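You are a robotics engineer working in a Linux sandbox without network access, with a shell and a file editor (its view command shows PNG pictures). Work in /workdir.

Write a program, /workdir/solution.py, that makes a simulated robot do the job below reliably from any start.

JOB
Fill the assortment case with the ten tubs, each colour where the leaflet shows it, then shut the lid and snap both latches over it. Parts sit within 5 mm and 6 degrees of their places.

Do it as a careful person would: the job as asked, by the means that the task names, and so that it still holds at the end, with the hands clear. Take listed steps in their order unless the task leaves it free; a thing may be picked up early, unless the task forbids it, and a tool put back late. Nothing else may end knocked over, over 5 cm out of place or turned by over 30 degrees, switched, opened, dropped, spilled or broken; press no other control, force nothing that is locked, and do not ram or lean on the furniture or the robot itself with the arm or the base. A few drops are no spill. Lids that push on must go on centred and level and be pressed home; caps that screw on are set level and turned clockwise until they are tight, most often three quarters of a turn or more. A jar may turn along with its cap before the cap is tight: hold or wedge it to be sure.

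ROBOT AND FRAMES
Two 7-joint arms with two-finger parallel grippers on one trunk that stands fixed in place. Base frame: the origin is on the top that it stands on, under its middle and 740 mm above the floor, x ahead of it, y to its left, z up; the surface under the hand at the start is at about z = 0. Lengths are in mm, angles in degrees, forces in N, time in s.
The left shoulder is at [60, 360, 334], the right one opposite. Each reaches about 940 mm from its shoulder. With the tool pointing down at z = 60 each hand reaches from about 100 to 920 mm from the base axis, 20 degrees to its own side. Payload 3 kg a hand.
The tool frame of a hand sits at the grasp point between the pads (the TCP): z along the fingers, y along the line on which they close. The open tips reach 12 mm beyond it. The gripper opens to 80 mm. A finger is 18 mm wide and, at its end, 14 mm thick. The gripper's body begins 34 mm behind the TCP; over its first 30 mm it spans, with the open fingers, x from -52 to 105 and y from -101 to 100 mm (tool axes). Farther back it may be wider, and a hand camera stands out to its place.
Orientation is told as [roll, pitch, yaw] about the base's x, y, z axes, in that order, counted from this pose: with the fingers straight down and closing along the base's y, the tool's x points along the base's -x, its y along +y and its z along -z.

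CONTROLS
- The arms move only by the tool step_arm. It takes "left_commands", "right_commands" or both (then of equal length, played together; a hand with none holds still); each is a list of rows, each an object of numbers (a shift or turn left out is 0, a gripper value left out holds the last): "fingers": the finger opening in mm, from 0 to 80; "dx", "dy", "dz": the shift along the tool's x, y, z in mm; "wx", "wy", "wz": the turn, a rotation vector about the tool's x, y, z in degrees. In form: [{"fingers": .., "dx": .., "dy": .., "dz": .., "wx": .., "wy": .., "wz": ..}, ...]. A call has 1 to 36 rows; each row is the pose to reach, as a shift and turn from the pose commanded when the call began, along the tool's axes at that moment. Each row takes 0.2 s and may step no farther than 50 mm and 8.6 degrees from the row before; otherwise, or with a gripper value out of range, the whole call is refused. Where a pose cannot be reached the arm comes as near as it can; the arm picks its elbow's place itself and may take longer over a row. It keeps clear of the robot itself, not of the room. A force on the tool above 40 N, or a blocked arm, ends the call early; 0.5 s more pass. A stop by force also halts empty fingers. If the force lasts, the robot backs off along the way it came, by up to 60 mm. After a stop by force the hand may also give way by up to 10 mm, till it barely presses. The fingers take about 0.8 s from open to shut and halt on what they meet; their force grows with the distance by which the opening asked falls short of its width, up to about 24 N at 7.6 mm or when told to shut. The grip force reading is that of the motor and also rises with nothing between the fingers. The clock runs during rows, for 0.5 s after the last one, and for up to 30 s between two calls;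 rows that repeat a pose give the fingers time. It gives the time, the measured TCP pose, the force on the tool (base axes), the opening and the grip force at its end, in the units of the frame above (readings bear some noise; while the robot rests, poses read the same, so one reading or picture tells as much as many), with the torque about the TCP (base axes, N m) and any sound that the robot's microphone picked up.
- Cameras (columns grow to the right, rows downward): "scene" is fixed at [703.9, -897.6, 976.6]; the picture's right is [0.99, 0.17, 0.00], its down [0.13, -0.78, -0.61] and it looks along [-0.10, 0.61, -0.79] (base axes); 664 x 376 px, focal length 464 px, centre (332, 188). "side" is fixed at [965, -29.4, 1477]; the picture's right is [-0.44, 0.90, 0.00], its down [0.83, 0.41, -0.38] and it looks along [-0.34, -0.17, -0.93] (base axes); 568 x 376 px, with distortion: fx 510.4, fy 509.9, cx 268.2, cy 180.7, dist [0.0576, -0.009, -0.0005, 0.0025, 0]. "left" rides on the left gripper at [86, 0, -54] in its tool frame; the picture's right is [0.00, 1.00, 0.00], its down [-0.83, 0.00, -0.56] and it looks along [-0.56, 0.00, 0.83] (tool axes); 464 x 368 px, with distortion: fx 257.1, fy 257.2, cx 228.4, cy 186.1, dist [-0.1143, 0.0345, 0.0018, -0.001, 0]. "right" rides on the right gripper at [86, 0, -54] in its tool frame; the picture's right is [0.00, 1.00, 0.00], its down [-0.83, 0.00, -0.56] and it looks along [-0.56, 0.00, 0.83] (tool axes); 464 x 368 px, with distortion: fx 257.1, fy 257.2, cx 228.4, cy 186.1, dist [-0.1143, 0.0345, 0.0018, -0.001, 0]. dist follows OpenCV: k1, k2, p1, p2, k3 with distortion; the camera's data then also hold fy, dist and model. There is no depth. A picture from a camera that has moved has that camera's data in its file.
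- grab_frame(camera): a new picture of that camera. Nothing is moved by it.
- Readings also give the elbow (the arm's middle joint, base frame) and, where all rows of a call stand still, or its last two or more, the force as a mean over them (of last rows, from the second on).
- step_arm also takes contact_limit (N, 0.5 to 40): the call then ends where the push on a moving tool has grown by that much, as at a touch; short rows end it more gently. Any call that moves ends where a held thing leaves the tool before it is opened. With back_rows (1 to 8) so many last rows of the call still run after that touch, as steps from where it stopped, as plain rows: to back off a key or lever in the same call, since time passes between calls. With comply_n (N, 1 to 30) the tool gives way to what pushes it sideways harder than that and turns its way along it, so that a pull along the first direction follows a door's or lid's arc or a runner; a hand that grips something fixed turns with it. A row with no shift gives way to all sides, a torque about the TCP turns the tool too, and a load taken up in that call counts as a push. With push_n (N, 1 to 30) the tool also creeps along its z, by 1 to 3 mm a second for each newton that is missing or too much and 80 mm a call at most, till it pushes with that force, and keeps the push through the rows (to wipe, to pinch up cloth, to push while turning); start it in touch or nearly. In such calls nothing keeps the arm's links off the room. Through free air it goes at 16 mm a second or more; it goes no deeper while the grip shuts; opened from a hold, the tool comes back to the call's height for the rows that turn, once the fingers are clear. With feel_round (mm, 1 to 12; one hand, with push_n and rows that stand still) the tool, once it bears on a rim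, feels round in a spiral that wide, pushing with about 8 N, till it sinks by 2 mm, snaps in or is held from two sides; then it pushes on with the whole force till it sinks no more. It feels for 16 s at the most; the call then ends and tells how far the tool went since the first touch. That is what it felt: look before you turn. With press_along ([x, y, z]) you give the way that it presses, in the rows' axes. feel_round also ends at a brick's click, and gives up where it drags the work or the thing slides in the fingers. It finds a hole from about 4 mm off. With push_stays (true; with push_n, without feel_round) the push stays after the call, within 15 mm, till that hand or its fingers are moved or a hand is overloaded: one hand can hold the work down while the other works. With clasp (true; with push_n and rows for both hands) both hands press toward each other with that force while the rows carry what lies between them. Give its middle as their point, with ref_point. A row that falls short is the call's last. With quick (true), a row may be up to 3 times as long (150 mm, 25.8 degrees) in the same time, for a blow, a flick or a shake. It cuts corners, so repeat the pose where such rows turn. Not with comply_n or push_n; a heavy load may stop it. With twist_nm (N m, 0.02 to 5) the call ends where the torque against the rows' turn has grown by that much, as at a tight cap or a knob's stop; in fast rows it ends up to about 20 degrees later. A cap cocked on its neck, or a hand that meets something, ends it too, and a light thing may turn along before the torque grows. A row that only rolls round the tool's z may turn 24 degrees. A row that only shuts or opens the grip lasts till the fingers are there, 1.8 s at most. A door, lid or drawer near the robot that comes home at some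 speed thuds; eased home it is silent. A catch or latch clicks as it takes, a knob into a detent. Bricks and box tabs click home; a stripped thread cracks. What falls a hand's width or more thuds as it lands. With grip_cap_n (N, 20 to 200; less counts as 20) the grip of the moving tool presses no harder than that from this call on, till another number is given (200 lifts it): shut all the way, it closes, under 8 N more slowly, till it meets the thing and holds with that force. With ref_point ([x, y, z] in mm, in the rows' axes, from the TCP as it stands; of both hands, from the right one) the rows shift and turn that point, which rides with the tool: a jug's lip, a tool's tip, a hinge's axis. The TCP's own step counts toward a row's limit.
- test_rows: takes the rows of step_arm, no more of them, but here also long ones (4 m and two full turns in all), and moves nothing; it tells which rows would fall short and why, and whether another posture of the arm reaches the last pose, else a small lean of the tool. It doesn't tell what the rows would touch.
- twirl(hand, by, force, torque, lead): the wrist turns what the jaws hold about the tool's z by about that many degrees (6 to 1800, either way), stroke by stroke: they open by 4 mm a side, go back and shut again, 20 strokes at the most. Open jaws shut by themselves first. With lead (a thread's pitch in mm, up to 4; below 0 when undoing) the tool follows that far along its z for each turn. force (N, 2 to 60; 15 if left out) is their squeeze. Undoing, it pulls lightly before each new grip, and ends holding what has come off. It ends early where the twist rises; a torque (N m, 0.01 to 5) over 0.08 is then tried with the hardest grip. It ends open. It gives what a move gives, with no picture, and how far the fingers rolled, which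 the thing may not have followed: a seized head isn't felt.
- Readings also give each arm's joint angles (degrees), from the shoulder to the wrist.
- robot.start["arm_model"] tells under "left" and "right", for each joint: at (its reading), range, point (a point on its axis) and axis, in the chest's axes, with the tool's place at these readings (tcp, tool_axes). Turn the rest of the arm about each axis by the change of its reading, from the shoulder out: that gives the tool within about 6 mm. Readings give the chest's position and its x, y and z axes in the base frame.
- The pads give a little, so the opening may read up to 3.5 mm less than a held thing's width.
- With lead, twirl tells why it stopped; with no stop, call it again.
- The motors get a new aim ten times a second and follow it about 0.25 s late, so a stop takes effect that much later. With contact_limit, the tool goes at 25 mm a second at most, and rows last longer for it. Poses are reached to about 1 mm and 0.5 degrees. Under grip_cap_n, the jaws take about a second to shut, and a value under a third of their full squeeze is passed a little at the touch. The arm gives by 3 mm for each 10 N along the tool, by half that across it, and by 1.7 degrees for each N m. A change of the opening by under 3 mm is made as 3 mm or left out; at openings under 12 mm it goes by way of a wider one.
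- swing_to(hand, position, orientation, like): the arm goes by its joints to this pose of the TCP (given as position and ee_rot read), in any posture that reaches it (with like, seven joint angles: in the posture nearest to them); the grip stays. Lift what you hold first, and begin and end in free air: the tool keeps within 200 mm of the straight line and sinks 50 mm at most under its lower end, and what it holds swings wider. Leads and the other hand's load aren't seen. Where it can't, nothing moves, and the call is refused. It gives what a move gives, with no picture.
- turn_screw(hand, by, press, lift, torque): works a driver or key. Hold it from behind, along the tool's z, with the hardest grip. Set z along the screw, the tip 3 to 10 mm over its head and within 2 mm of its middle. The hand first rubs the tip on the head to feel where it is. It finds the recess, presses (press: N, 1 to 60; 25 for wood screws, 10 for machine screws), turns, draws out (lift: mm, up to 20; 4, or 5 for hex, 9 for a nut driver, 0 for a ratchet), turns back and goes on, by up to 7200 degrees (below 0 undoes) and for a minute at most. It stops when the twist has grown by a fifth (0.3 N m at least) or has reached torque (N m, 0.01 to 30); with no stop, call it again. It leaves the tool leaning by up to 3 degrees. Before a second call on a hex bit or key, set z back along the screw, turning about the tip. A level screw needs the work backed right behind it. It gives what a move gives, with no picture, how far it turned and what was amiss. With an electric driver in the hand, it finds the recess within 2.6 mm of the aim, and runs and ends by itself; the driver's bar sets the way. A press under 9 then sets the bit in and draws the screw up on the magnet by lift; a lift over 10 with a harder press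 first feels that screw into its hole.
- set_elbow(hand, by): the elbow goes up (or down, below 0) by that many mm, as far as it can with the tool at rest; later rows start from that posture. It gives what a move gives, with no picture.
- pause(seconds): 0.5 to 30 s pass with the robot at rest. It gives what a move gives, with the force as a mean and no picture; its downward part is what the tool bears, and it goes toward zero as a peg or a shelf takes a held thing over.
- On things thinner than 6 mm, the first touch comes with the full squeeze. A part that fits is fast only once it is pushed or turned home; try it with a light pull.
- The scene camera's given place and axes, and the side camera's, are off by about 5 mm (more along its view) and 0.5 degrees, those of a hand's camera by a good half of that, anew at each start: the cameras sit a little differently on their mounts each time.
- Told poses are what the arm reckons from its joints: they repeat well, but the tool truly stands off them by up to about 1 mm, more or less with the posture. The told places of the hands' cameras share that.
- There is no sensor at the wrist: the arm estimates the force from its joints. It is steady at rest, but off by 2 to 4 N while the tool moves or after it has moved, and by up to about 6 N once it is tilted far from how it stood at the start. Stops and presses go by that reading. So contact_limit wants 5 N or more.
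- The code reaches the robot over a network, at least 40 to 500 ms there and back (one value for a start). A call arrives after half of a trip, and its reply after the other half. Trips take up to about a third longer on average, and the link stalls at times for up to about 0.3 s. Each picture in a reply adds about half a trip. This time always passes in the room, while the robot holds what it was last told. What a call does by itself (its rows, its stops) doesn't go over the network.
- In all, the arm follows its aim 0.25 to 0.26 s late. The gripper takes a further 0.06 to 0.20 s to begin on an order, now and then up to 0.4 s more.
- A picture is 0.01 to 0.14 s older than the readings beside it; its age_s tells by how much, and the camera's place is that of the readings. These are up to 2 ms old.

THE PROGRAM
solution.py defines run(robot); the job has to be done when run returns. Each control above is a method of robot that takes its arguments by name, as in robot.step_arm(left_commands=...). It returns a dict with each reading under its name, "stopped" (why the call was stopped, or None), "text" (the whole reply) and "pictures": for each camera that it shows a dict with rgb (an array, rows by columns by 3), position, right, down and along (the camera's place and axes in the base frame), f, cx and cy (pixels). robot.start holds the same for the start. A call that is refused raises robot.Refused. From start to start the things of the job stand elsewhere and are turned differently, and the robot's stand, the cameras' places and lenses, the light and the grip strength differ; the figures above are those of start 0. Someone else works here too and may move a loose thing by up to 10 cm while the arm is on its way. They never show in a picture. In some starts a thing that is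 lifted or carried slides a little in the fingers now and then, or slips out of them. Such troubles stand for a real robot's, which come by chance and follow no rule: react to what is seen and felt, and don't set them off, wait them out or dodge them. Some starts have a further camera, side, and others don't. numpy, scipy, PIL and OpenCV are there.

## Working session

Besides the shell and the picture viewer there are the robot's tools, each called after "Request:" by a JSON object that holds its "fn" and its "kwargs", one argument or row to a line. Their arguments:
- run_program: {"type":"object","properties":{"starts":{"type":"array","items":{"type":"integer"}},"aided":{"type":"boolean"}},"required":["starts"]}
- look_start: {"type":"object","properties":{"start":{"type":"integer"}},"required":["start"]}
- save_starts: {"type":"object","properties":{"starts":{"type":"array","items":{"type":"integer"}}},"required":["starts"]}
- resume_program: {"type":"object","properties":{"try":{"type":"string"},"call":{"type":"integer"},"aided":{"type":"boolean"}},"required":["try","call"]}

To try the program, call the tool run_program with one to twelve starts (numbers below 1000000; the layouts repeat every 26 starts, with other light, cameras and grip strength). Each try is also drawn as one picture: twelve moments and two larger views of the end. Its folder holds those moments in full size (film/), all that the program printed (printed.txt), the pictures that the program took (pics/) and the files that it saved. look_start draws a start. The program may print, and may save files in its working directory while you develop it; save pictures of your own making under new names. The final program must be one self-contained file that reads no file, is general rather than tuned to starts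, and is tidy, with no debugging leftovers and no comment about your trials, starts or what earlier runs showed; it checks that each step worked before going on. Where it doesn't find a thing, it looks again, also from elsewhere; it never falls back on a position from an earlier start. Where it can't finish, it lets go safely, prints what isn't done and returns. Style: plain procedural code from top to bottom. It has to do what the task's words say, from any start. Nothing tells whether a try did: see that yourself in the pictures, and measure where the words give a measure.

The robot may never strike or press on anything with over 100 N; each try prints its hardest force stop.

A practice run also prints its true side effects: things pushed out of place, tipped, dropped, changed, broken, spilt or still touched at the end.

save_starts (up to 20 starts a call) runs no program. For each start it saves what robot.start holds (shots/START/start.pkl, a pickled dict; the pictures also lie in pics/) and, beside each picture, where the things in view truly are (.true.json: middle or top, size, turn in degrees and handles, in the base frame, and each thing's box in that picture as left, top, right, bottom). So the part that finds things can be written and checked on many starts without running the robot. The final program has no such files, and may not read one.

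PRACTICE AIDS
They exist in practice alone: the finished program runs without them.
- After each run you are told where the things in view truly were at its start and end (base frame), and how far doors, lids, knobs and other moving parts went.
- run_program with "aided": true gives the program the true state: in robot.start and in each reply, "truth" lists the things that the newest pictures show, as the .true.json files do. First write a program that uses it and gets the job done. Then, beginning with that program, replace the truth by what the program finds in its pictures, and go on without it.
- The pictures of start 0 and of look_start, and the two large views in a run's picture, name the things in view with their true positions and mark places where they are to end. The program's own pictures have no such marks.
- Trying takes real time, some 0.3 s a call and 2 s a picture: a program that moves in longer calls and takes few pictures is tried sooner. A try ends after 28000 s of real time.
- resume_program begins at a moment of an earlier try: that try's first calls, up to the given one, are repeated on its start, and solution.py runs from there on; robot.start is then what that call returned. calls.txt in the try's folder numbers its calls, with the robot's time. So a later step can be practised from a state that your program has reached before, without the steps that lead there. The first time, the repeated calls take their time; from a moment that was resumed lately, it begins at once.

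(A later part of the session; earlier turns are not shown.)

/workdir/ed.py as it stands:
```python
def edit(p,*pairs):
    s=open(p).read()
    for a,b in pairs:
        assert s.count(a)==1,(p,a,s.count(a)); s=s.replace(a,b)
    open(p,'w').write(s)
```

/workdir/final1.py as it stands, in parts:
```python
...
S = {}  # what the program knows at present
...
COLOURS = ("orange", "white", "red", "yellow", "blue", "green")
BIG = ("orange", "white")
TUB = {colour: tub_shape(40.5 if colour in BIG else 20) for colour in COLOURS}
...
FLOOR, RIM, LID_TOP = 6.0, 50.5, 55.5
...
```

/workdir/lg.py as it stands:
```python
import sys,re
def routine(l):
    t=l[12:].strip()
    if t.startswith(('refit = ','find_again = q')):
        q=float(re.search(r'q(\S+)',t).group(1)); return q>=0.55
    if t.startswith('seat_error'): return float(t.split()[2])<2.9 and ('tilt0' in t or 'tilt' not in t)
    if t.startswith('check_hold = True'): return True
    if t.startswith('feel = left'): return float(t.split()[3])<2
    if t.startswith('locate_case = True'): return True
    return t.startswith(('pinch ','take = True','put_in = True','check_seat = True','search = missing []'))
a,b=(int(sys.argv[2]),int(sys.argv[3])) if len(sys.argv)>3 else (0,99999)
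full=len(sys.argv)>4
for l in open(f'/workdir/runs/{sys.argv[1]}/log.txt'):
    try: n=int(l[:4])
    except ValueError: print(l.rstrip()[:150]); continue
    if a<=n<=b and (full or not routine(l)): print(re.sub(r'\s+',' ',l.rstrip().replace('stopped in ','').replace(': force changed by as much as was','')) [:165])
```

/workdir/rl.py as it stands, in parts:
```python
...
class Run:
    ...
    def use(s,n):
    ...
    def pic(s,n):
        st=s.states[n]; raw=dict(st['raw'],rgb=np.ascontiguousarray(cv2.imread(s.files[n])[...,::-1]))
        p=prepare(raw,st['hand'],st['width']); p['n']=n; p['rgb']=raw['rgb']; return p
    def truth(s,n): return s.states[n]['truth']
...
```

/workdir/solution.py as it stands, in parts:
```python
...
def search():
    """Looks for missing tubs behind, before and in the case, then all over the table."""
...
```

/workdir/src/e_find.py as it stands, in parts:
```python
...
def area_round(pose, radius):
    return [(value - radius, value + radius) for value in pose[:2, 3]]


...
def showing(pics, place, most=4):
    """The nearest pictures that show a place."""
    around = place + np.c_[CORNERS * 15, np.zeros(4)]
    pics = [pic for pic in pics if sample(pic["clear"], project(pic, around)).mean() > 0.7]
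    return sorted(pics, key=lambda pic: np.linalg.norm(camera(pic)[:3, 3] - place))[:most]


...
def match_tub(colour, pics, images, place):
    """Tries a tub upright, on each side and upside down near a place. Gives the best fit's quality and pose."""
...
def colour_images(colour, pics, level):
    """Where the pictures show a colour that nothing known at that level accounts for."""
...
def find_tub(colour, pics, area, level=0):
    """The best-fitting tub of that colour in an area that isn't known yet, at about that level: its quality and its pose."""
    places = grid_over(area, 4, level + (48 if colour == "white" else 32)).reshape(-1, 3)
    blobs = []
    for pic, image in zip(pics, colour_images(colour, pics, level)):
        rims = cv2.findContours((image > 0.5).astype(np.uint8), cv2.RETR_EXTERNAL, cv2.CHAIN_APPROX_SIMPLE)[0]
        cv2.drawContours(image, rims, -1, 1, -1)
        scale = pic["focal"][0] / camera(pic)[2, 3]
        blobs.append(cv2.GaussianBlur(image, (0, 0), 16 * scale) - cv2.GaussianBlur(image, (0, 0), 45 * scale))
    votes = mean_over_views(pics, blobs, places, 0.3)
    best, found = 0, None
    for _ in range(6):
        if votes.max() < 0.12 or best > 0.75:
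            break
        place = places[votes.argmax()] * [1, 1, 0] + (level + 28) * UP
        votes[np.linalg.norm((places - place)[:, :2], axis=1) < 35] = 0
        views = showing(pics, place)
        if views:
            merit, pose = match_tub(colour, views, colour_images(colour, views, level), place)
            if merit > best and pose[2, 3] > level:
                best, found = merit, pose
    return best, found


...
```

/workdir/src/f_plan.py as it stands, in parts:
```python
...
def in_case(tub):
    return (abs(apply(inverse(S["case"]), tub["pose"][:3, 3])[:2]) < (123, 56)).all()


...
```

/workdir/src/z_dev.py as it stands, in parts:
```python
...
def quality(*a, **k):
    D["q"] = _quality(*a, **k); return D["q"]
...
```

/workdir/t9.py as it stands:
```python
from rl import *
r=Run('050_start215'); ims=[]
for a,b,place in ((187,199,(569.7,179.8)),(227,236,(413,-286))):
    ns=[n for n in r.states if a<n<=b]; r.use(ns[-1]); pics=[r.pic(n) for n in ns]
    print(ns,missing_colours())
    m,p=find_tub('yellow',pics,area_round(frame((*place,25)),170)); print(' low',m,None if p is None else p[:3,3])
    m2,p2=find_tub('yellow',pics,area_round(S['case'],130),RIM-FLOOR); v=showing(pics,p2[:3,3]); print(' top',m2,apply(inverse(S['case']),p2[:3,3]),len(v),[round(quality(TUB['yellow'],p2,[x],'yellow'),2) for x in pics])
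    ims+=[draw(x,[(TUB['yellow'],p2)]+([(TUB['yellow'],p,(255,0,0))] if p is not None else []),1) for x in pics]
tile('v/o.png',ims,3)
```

View /workdir/v/o.png

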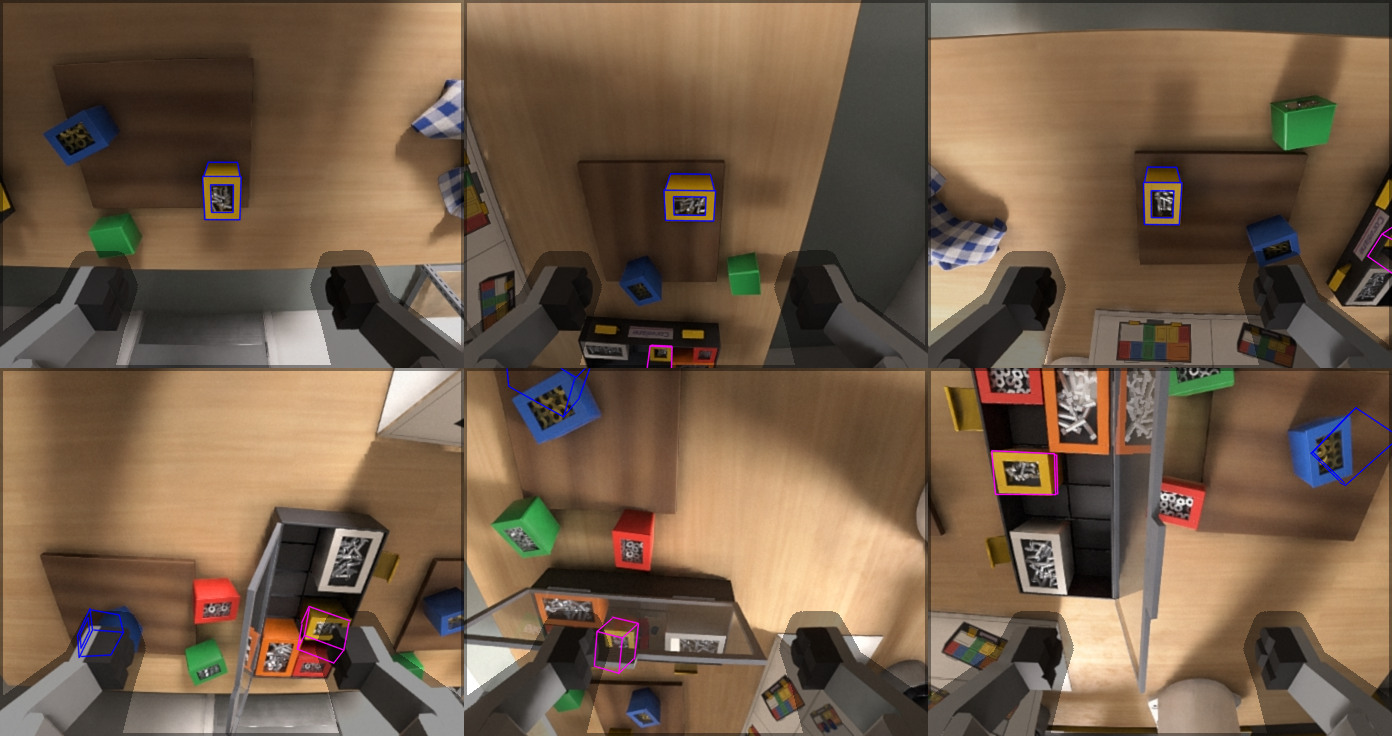

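```bash
cd /workdir; cat > e_.py <<'EOF'
from ed import edit
edit('src/e_find.py',
('''        if views:
            merit, pose = match_tub(colour, views, colour_images(colour, views, level), place)
''','''        if len(views) > bool(level):  # one view can't tell a tub on top from a seated one
            merit, pose = match_tub(colour, views, colour_images(colour, views, level), place)
'''))
EOF
python3 e_.py; cat > t10.py <<'EOF'
from rl import *
import re,glob
def test(R,name,n,cols=None):
    ks=[k for k in R.states if k<=n][-3:]; R.use(ks[-1]); S['held']=None; pics=[R.pic(k) for k in ks]
    if not any(s['filled'] for s in S['slots']): return
    out=[]
    for c in cols or [c for c in COLOURS if any(s['filled'] for s in S['slots'] if s['colour']==c) and c not in BIG]:
        m,p=find_tub(c,pics,area_round(S["case"],130),RIM-FLOOR)
        if p is not None and m>0.55:
            T=[t for t in R.truth(ks[-1]) if t['name']==c+' tub']; e=min([np.linalg.norm(p[:3,3]-t['centre']) for t in T],default=999)
            out.append(f"{c} q{m:.2f} z{p[2,3]:.0f} err{e:.0f} v{len(showing(pics,p[:3,3]))} {[round(float(quality(TUB[c],p,[x],c)),2) for x in pics]} in{in_case(dict(pose=p))}")
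    if out: print(name,n,out,flush=True)
    return 1
if sys.argv[1]=='a':
    for a in (('048_start100',661),('048_start100',670),('048_start100',688),('048_start102',406),('048_start102',434)): test(Run(a[0]),*a,['green'])
    names=sorted(glob.glob('runs/050_*'))[:6]
else: names=sorted(glob.glob('runs/050_*'))[6:]
k=0
for d in names:
    R=Run(d[5:])
    for l in open(d+'/log.txt'):
        if 'search_near =' in l: k+=test(R,d[5:],int(l[:4])) or 0
print('triples',k)
EOF
(python3 t10.py b > v/tpb.txt 2>&1 &); timeout 570 python3 t10.py a; sleep 20; cat v/tpb.txt
```

```text
048_start100 661 ['green q0.88 z73 err1 v3 [0.8, 0.92, 0.84] inTrue']
048_start100 688 ['green q0.91 z73 err1 v3 [0.91, 0.9, 0.8] inTrue']
048_start102 406 ['green q0.88 z72 err0 v3 [0.73, 0.88, 0.87] inTrue']
048_start102 434 ['green q0.84 z72 err0 v3 [0.8, 0.86, 0.83] inTrue']
050_start215 227 ['red q0.65 z54 err28 v3 [0.67, 0.09, 0.63] inTrue']
050_start215 253 ['yellow q0.57 z55 err28 v3 [0.67, 0.22, 0.47] inTrue']
050_start215 262 ['red q0.59 z58 err34 v3 [0.74, 0.11, 0.44] inTrue', 'yellow q0.57 z47 err19 v3 [0.66, 0.22, 0.48] inTrue']
050_start215 280 ['red q0.60 z64 err36 v3 [0.29, 0.2, 0.91] inTrue', 'yellow q0.55 z69 err41 v3 [0.2, 0.62, 0.49] inTrue']
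050_start216 352 ['yellow q0.55 z63 err36 v3 [0.42, 0.22, 0.68] inTrue']
triples 21
050_start219 255 ['red q0.58 z71 err44 v2 [0.79, 0.36, 0.31] inTrue']
050_start227 167 ['red q0.63 z65 err76 v2 [nan, 0.33, 0.93] inTrue']
triples 18
```

```bash
cd /workdir; for s in 210 211 212 213 216 217 219 223 225 227 230; do echo "== $s"; python3 lg.py 050_start$s 0 9999 | grep -E "= False|= None|GONE|find_held|thud|slide|lid_height|locate_case|inf" | grep -v level_with | cut -c1-130 | head -14; done
```

```text
== 210
 393 685s lid_height = 54.3
== 211
 401 700s heard thud left w47.7 g0.0 F[0.7, 1.0, 1.7]
 405 712s lid_height = 54.9
== 212
 269 493s take = False w55.5
 422 748s heard thud right w49.0 g0.1 F[-0.1, -0.1, 0.0]
 426 760s lid_height = 54.4
== 213
 410 616s lid_height = 53.8
== 216
 311 518s take = False w79.9
 355 595s take = False w70.9
 363 608s find_held = m213 slid[-1.1 0.2 2.1] 2deg
 386 650s take = False w70.6
 488 823s lid_height = 54.9
== 217
 66 113s put_in = False
 100 176s take = False w71.0
 381 640s find_held = m213 slid[ 0.6 0.4 -1.3] 0deg
 484 834s lid_height = 54.9
== 219
 175 260s take = False w70.8
 464 681s heard thud right w48.1 g0.0 F[-1.4, 1.2, 0.1]
 468 692s lid_height = 54.2
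== 223
 125 204s take = False w55.7
 247 403s find_held = m224 slid[ 1. -0.5 -0.8] 4deg
 252 409s find_held = m240 slid[0.4 1. 0.4] 4deg
 451 741s heard thud right w47.6 g0.0 F[1.9, -0.9, 2.5]
 455 753s lid_height = 54.6
== 225
 418 644s lid_height = 54.9
== 227
 158 307s take = False w71.0
 286 547s find_held = m286 slid[3.1 0.1 2. ] 9deg
 286 547s put_in = False
 475 938s lid_height = 54.7
== 230
 383 591s take = False w56.4
 467 724s heard thud right w47.7 g0.1 F[-0.5, -0.6, -1.5]
 471 736s lid_height = 54.4
```

```bash
cd /workdir; python3 lg.py 050_start217 52 112 full | cut -c1-160; echo; python3 lg.py 050_start216 296 400 | grep -vE "STOP row 1[2-5]|feel = left [6-9]|level_with_rim = True|press_home = True|seat_error" | cut -c1-160
```

```text
 54 90s locate_case = True q0.97 case [ 451.6 -216.9] -67.9 err[-0.4 -0.8] 0.1
 58 95s swing right [-136.7 49.9 135.3 145.3 -53.1 83.9 -67.8] -> [-133.6 52. 133.4 144.9 -55.1 86. -66.4]
 58 101s travel = FAILED right [ 420.1 -499.3 149.8] at [ 419.9 -499.6 360.1] [-133.6 52. 133.4 144.9 -55.1 86. -66.4]
 61 104s find_again = q0.66 moved[0.8 0.4] orange [ 421.6 -544. 32.9] tilt1 err[-0.4 1. -1.1] tilt0
 63 108s feel = left 0.9 F[ 0.6 -0.6 1.3]
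 65 113s take = True w54.5
 66 113s check_hold = True w54.5 est[ 3.5 0.8 24.3] true[ 3.9 -0.3 24.6]
 66 113s put_in = False
 66 113s set_down
 66 113s travel = FAILED right [610. 180. 109.2] at [ 419.7 -498.8 149.8] [-120.5 33.7 99.6 155.8 -74.9 54.3 -50.6]
 71 122s check_hold = True w54.5 est[ 3.4 1.1 24.4] true[ 3.8 -0.2 24.9]
 72 122s STOP row 19 (right hand): force changed by as much as
 72 127s feel = left 11.7 F[-0.2 -1. -2.9] low-0
 74 130s search_near [610.4 29.8 124.1]
 87 151s search_near = missing [] orange [608.4 18.7 21.2] tilt1 err[-0.6 -0.3 -0.8] tilt0
 87 151s move_tub orange [608.4 18.7 21.2] tilt1 err[-0.6 -0.3 -0.8] tilt0 left cost27 w55 at[ 0. 0. 23.] -> [-82. 28.]
 91 159s locate_case = True q0.98 case [ 452. -216.7] -67.8 err[-0.5 -0.4] 0.2
 95 164s find_again = q0.97 moved[1.2 0.5] orange [608.7 17.8 20.5] tilt0 err[-0.3 -1.2 -1.5] tilt0
 97 169s feel = left 1.1 F[ 0. -1.3 1.3]
 100 176s take = False w71.0
 100 176s search_near [608.4 18.7 21.2]
 109 187s search_near = missing [] orange [614.5 105.6 21.3] tilt1 err[-0.5 -0.4 -0.7] tilt0
 109 187s move_tub orange [614.5 105.6 21.3] tilt1 err[-0.5 -0.4 -0.7] tilt0 left cost27 w55 at[ 0. 0. 23.] -> [-82. 28.]
 112 196s find_again = q0.96 moved[1. 0.7] orange [614.7 104.9 20.6] tilt0 err[-0.3 -1.1 -1.4] tilt0

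 299 494s move_tub blue [ 585.1 -492.3 34.2] tilt0 err[ 0.1 -0.3 0.2] tilt0 right cost18 w40 at[ 0. 0. 23.] -> [-20.5 28. ]
 308 512s swing right [ 6.1 -1.4 -5.7 117.9 -31.7 70.5 -70.9] -> [ 19. -1.2 -18.4 117.5 -32. 70.8 -70.7]
 308 514s travel = FAILED right [ 590.7 -442.8 143.9] at [ 590.5 -442.9 360. ] [ 19. -1.2 -18.4 117.5 -32. 70.8 -70.7]
 311 516s swing right [ -7.3 -1.4 7.7 117.9 -31.4 70.3 -71.1] -> [ 18.2 -1.2 -17.7 117.6 -31.9 70.5 -70.6]
 311 518s travel = FAILED right [ 590.7 -442.8 143.9] at [ 590.6 -443.1 359.9] [ 18.2 -1.2 -17.7 117.6 -31.9 70.5 -70.6]
 311 518s take = False w79.9
 311 518s move_tub blue [ 585.1 -492.3 34.2] tilt0 err[ 0.1 -0.3 0.2] tilt0 right cost17 w40 at[ 0. 0. 17.] -> [-20.5 28. ]
 342 573s study green [ 598. -339.3 39.7] tilt159 err[ 2. 0.7 20.7] tilt87
 342 573s search_near [ 598. -339.3 39.7]
 352 588s search_near = missing [] green [ 595.7 -341.2 18.8] tilt87 err[-0.3 -1.2 -0.2] tilt87
 352 588s move_tub green [ 595.7 -341.2 18.8] tilt87 err[-0.3 -1.2 -0.2] tilt87 right cost99 w55 at[-21. 0. -16.] -> spot
 355 595s take = False w70.9
 355 595s move_tub green [ 594.7 -342.1 19.5] tilt88 err[-1.3 -2.1 0.5] tilt87 right cost98 w55 at[-15. 0. -16.] -> spot
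 363 608s find_held = m213 slid[-1.1 0.2 2.1] 2deg
 363 608s set_down
 367 610s STOP row 20 (right hand): force changed by as much as
 367 615s feel = left 10.7 F[1.2 0.9 2.3] low-1
 369 618s search_near [ 669.7 -610. 114.6]
 378 629s search_near = missing [] green [ 663.5 -593.9 19.5] tilt87 err[-0.5 -0.9 0.5] tilt87
 378 629s move_tub green [ 663.5 -593.9 19.5] tilt87 err[-0.5 -0.9 0.5] tilt87 right cost19 w55 at[-15. 0. 0.] -> spot
 386 650s take = False w70.6
 386 650s search_near [ 663.5 -593.9 19.5]
 395 660s search_near = missing [] green [ 660.2 -509.9 19.3] tilt87 err[ 0.2 -0.9 0.3] tilt87
 395 660s move_tub green [ 660.2 -509.9 19.3] tilt87 err[ 0.2 -0.9 0.3] tilt87 right cost21 w55 at[-15. 0. 0.] -> spot
```

```bash
cd /workdir; cat src/[a-y]_*.py > solution.py; cat > chk.py <<'EOF'
import ast,builtins,re,sys
src=open('solution.py').read(); t=ast.parse(src)
top=set()
for n in t.body:
    if isinstance(n,ast.FunctionDef): top.add(n.name)
    elif isinstance(n,ast.Assign):
        for x in n.targets:
            for y in ast.walk(x):
                if isinstance(y,ast.Name): top.add(y.id)
    elif isinstance(n,(ast.Import,ast.ImportFrom)):
        for a in n.names: top.add(a.asname or a.name)
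loads=[n.id for n in ast.walk(t) if isinstance(n,ast.Name) and isinstance(n.ctx,ast.Load)]
print('unused',[x for x in top if x not in loads])
for f in t.body:
    if isinstance(f,ast.FunctionDef):
        st={n.id for n in ast.walk(f) if isinstance(n,ast.Name) and isinstance(n.ctx,ast.Store)}|{a.arg for a in ast.walk(f) if isinstance(a,ast.arg)}|{n.name for n in ast.walk(f) if isinstance(n,ast.FunctionDef)}
        ld={n.id for n in ast.walk(f) if isinstance(n,ast.Name) and isinstance(n.ctx,ast.Load)}
        u=ld-st-top-set(dir(builtins)); v=st-ld-{'_',f.name}; sh=(st&top)-{f.name}
        if u or v or sh: print(f.name,'undefined',u,'unused',v,'shadows',sh)
print(len(src.splitlines()),'lines, longest',max(map(len,src.splitlines())))
print([l for l in src.splitlines() if re.search(r'open\(|pickle|truth|print\(|start \d|TODO|debug',l)])
EOF
python3 chk.py; sed -n '1,94p;216,267p' src/d_vision.py
```

```text
unused ['run']
finger_solids undefined set() unused set() shadows {'opening'}
postures undefined set() unused set() shadows {'swing'}
edge_marks undefined set() unused set() shadows {'reach'}
refine undefined set() unused set() shadows {'calibrate', 'reach', 'things'}
1750 lines, longest 138
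['    print(f"Not done: {undone}." if undone else "Done: ten tubs seated, the lid shut and both latches snapped.")']


# ---------------------------------------------------------------- pictures

LINEAR = ((np.arange(256) / 255) ** 2.2).astype(np.float32)
WOOD = np.array([1.6, 1.0, 0.5], np.float32)
KNUCKLES = np.array(list(itertools.product([10], (-58, -55, -52, 52, 55, 58), (-16, -19, -22))))  # of the open fingers


def told_pose(raw):
    pose = frame(raw["position"])
    pose[:3, :3] = np.transpose([raw["right"], raw["down"], raw["along"]])
    return pose


def wood_tone(pic):
    """The colour of the table's wood in this camera. The hand's own grey, taken once, tells which pixels may be wood."""
    hand, colours = pic["hand"], pic["light"][::3, ::3].reshape(-1, 3)
    if hand not in S["grey"]:
        S["grey"][hand] = np.median(sample(pic["light"], project(pic, apply(pic["tool"], KNUCKLES))), 0) + 0.002
        S["wood"][hand] = WOOD * S["grey"][hand]
    red, green, blue = (colours / S["grey"][hand]).T
    woody = (red > 1.12 * green) & (red < 2.05 * green) & (blue < 0.81 * green) & (blue > 0.31 * green)
    if woody.mean() > 0.08:
        S["wood"][hand] = np.median(colours[woody & (green > 0.8 * np.median(green[woody]))], 0)
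    return S["wood"][hand]


def prepare(raw, hand, width):
    """A picture in linear light, balanced on the table's wood, with the fingers masked out."""
    light, told = LINEAR[raw["rgb"]], told_pose(raw)
    pic = dict(hand=hand, told=told, tool=told @ inverse(S["mount"][hand]), light=light, maps={},
               focal=np.array([raw["f"], raw.get("fy", raw["f"])]), centre=np.array([raw["cx"], raw["cy"]]),
               dist=raw.get("dist", np.zeros(5)), clear=np.pad(np.ones(np.subtract(light.shape[:2], 6), np.float32), 3))
    pic["light"] = light * (WOOD / wood_tone(pic))
    pic["clear"] = blanked(pic["clear"], pic, apply(pic["tool"], finger_solids(width)), grow=7)
    return pic


def snap(hand):
    return prepare(S["robot"].grab_frame(camera=hand)["pictures"][hand], hand, opening(hand))


def camera(pic):
    return pic["told"] @ S["eye"][pic["hand"]]


def project(pic, points):
    local = apply(inverse(camera(pic)), points)
    x, y = np.moveaxis(local[..., :2] / np.maximum(local[..., 2:], 1), -1, 0)
    k1, k2, p1, p2, k3 = pic["dist"]
    r2 = np.minimum(x * x + y * y, 2)
    gain = 1 + r2 * (k1 + r2 * (k2 + r2 * k3))
    bent = [x * gain + 2 * p1 * x * y + p2 * (r2 + 2 * x * x), y * gain + 2 * p2 * x * y + p1 * (r2 + 2 * y * y)]
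    return np.clip(np.stack(bent, -1) * pic["focal"] + pic["centre"], -3000, 3000)


def sample(image, pixels):
    flat = np.resize(pixels.astype(np.float32).reshape(-1, 2), (pixels.size // 2048 + 1, 1024, 2))
    values = cv2.remap(image, flat, None, cv2.INTER_LINEAR)
    return values.reshape(-1, *image.shape[2:])[:pixels.size // 2].reshape(pixels.shape[:-1] + image.shape[2:])


def blanked(image, pic, solids, grow=2):
    """A copy of an image with the outlines of solids blanked."""
    image = image.copy()
    for solid in solids:
        first, second = solid[EDGES[:, 0]], solid[EDGES[:, 1]]
        points = (first + np.linspace(0, 1, 7)[:, None, None] * (second - first)).reshape(-1, 3)
        points = points[apply(inverse(camera(pic)), points)[:, 2] > 15]
        if len(points):
            hull = cv2.convexHull(np.round(project(pic, points)).astype(np.int32))
            cv2.fillConvexPoly(image, hull, 0)
            cv2.polylines(image, [hull], True, 0, 2 * grow + 1)
    return image


def masked(pic, solids):
    """The picture without the parts that these solids hide."""
    return dict(pic, clear=blanked(pic["clear"], pic, solids, grow=3))


def likeness(pic, colour):
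    """For each pixel, from 0 to 1, how much it looks like a colour of tub, like wood, or like anything but wood."""
    if colour not in pic["maps"]:
        red, green, blue = cv2.split(cv2.GaussianBlur(pic["light"], (0, 0), 0.6) + 0.004)
        most, least = np.maximum(np.maximum(red, green), blue), np.minimum(np.minimum(red, green), blue)
        strength = 1 - least / most
        hue = (green - blue) / np.maximum(red - blue, 1e-3)
        warm = ramp(red / most, 0.85, 1)
        if colour == "red":
            like = warm * ramp(strength, 0.4, 0.6) * ramp(hue, 0.16, 0.09) * ramp(hue, -0.3, -0.15)
        elif colour == "orange":
            like = warm * ramp(strength - 0.6 * np.clip(hue - 0.2, 0, 1), 0.74, 0.84) * ramp(hue, 0.08, 0.13) * ramp(hue, 0.35, 0.27)
    rise = gaussian_filter1d(sample(pic["light"], lines), 1.6, axis=1, order=1)
    change = np.linalg.norm(rise.clip(0) if colour == "black" else rise, axis=-1)
    if colour:
        like = sample(likeness(pic, colour), lines)
        drop = ramp(np.roll(like, 5, 1) - np.roll(like, -5, 1), 0, 1)
    else:
        drop = ramp(change / np.linalg.norm(sample(pic["light"], pixels) + 0.03, axis=-1)[:, None], 0, 0.04)
    peak = (change >= np.roll(change, 1, 1)) & (change > np.roll(change, -1, 1)) & (abs(steps) <= reach)
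    merit = peak * np.sqrt(change) * drop * (1 - 0.5 * (steps / reach) ** 2) * sample(pic["clear"], lines)
    rows, at = np.arange(len(points)), np.clip(merit.argmax(1), 1, len(steps) - 2)
    before, top, after = (change[rows, at + k] for k in (-1, 0, 1))
    offset = steps[at] + 0.25 * (before - after) / np.minimum(before - 2 * top + after, -1e-9)
    weight = np.where(merit[rows, at] > 0, ramp(drop[rows, at], 0.15, 0.6), 0)
    good = weight > 0
    return points[good], np.einsum("ni,nij->nj", outward, slope)[good], offset[good], weight[good]


def motion_rows(points, pull, pose):
    """How edge points move in the picture with a shift (mm) and a turn (degrees) of a pose about its own axes."""
    return np.c_[pull @ pose[:3, :3], np.radians(np.cross(points - pose[:3, 3], pull) @ pose[:3, :3])]


def refine(things, reaches, calibrate=None):
    """Lays the outlines of things on the pictures' edges. Gives each one's pose and its doubt in its own axes.

    A thing is (outline, colour, pose, how far it may move, pictures).
    With calibrate, the mounting of that hand's camera is solved for as well.
    """
    poses = [thing[2] for thing in things]
    spread = np.concatenate([thing[3] for thing in things] + [[2.5] * 3 + [0.25] * 3 if calibrate else [1e-4] * 6])
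    stiffness, moved = np.diag(1 / spread ** 2), np.zeros(len(spread))
    for reach in reaches:
        rows, offsets, weights = [np.zeros((0, len(spread)))], [[]], [[]]
        for n, (shape, colour, _, _, pics) in enumerate(things):
            for pic in pics:
                points, pull, offset, weight = edge_marks(shape, poses[n], pic, colour, reach)
                rows.append(np.zeros((len(points), len(spread))))
                rows[-1][:, 6 * n:6 * n + 6] = motion_rows(points, pull, poses[n])
                rows[-1][:, -6:] = -motion_rows(points, pull, camera(pic))
                offsets.append(offset)
                weights.append(weight)
        rows, offsets, weights = np.vstack(rows), np.concatenate(offsets), np.concatenate(weights)
        step = np.zeros(len(spread))
        for softness in np.geomspace(reach, reach / 4, 5):
            trust = weights / (1 + ((offsets - rows @ step) / softness) ** 2)
            normal = rows.T @ (rows * trust[:, None]) + stiffness
            step = np.linalg.solve(normal, rows.T @ (trust * offsets) - stiffness @ moved)
        moved += step
        poses = [pose @ frame(part[:3], part[3:]) for pose, part in zip(poses, step.reshape(-1, 6))]
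        if calibrate:
            S["eye"][calibrate] = S["eye"][calibrate] @ frame(step[-6:-3], step[-3:])
    return list(zip(poses, np.sqrt(np.diag(np.linalg.inv(normal))).reshape(-1, 6)))
```

```bash
cd /workdir; cat > e_.py <<'EOF'
import re
def within(path,name,pairs):
    s=open(path).read(); a=s.index(f'def {name}('); b=s.find('\n\n\n',a); b=len(s) if b<0 else b
    body=s[a:b]
    for old,new in pairs: body=re.sub(old,new,body)
    open(path,'w').write(s[:a]+body+s[b:]); print(body[:900] if len(body)<1100 else '\n'.join(l for l in body.splitlines() if any(n.split()[-1].strip('(,') in l for _,n in pairs)))
within('src/b_shapes.py','finger_solids',[(r'\bopening\b','width')])
within('src/c_motion.py','postures',[(r'\bswing\b','swivel')])
within('src/d_vision.py','edge_marks',[(r'\breach\b','span')])
within('src/d_vision.py','refine',[(r'\breaches\b','spans'),(r'\breach\b','span'),(r'\bcalibrate\b','mount'),(r'\(things\b','(items'),(r'for thing in things','for item in items'),(r'thing\[','item['),(r'A thing is','An item is'),(r'With mount, the mounting of that hand\'s camera','Where mount names a hand, the mounting of its camera')])
EOF
python3 e_.py; cat src/[a-y]_*.py > solution.py; python3 chk.py; python3 t9.py 2>&1 | tail -3;  python3 tp.py "[1]"
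```

```text
def finger_solids(width):
    y = width / 2
    finger = [block((-9, 9), (y, y + 14), (-5, 12)),
              np.vstack([rectangle((-14, 14), (y, y + 30), -34), rectangle((-9, 9), (y, y + 14), -5)])]
    return [*finger, *(np.array(finger) * [-1, -1, 1])]
def postures(hand, goal):
    """The clear postures in which the arm reaches a pose with room to spare: elbow up, then swung to either side."""
    outward = SIDE[hand] * bearing(hand, goal)
    roll = wrap(outward - SIDE[hand] * lean_and_yaw(goal)[1] + 45) - 45
    in_range = np.linalg.norm((apply(goal, (0, 0, -200)) - S["shoulder"][hand])[:2]) < 840
    for lift, swivel, fixed in ((30, 0, 2), (30, 0, 7), (38, 60, 1), (38, -60, 1), (58, 70, 1), (58, -70, 1)) if in_range else ():
        angles = solve(hand, np.array([outward - 0.9 * swivel, lift, swivel, 130, -swivel, 50, roll]), goal, 6, np.arange(7) != fixed)
        if angles is not None and angles[5] > (30 if swivel else 18) and gap(arm_solids(hand, angles), things()) > 14:
            yield angles
def edge_marks(shape, pose, pic, colour, span):
    steps = np.arange(-span - 3, span + 3.1, 0.5)
    peak = (change >= np.roll(change, 1, 1)) & (change > np.roll(change, -1, 1)) & (abs(steps) <= span)
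    merit = peak * np.sqrt(change) * drop * (1 - 0.5 * (steps / span) ** 2) * sample(pic["clear"], lines)
def refine(items, spans, mount=None):
    An item is (outline, colour, pose, how far it may move, pictures).
    Where mount names a hand, the mounting of its camera is solved for as well.
    poses = [item[2] for item in items]
    spread = np.concatenate([item[3] for item in items] + [[2.5] * 3 + [0.25] * 3 if mount else [1e-4] * 6])
    for span in spans:
        for n, (shape, colour, _, _, pics) in enumerate(items):
                points, pull, offset, weight = edge_marks(shape, poses[n], pic, colour, span)
                rows[-1][:, -6:] = -motion_rows(points, pull, camera(pic))
        for softness in np.geomspace(span, span / 4, 5):
        if mount:
            S["eye"][mount] = S["eye"][mount] @ frame(step[-6:-3], step[-3:])
    return list(zip(poses, np.sqrt(np.diag(np.linalg.inv(normal))).reshape(-1, 6)))
unused ['run']
1750 lines, longest 138
['    print(f"Not done: {undone}." if undone else "Done: ten tubs seated, the lid shut and both latches snapped.")']
    m2,p2=find_tub('yellow',pics,area_round(S['case'],130),RIM-FLOOR); v=showing(pics,p2[:3,3]); print(' top',m2,apply(inverse(S['case']),p2[:3,3]),len(v),[round(quality(TUB['yellow'],p2,[x],'yellow'),2) for x in pics])
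                                                                                      ~~^^^^^^
TypeError: 'NoneType' object is not subscriptable
1 yaw78 10  => True 10 calls 182 sw 0 t16
```

```bash
cd /workdir; cp solution.py final2.py; rm -rf src_055; cp -r src src_055
```

```text
(no output)
```

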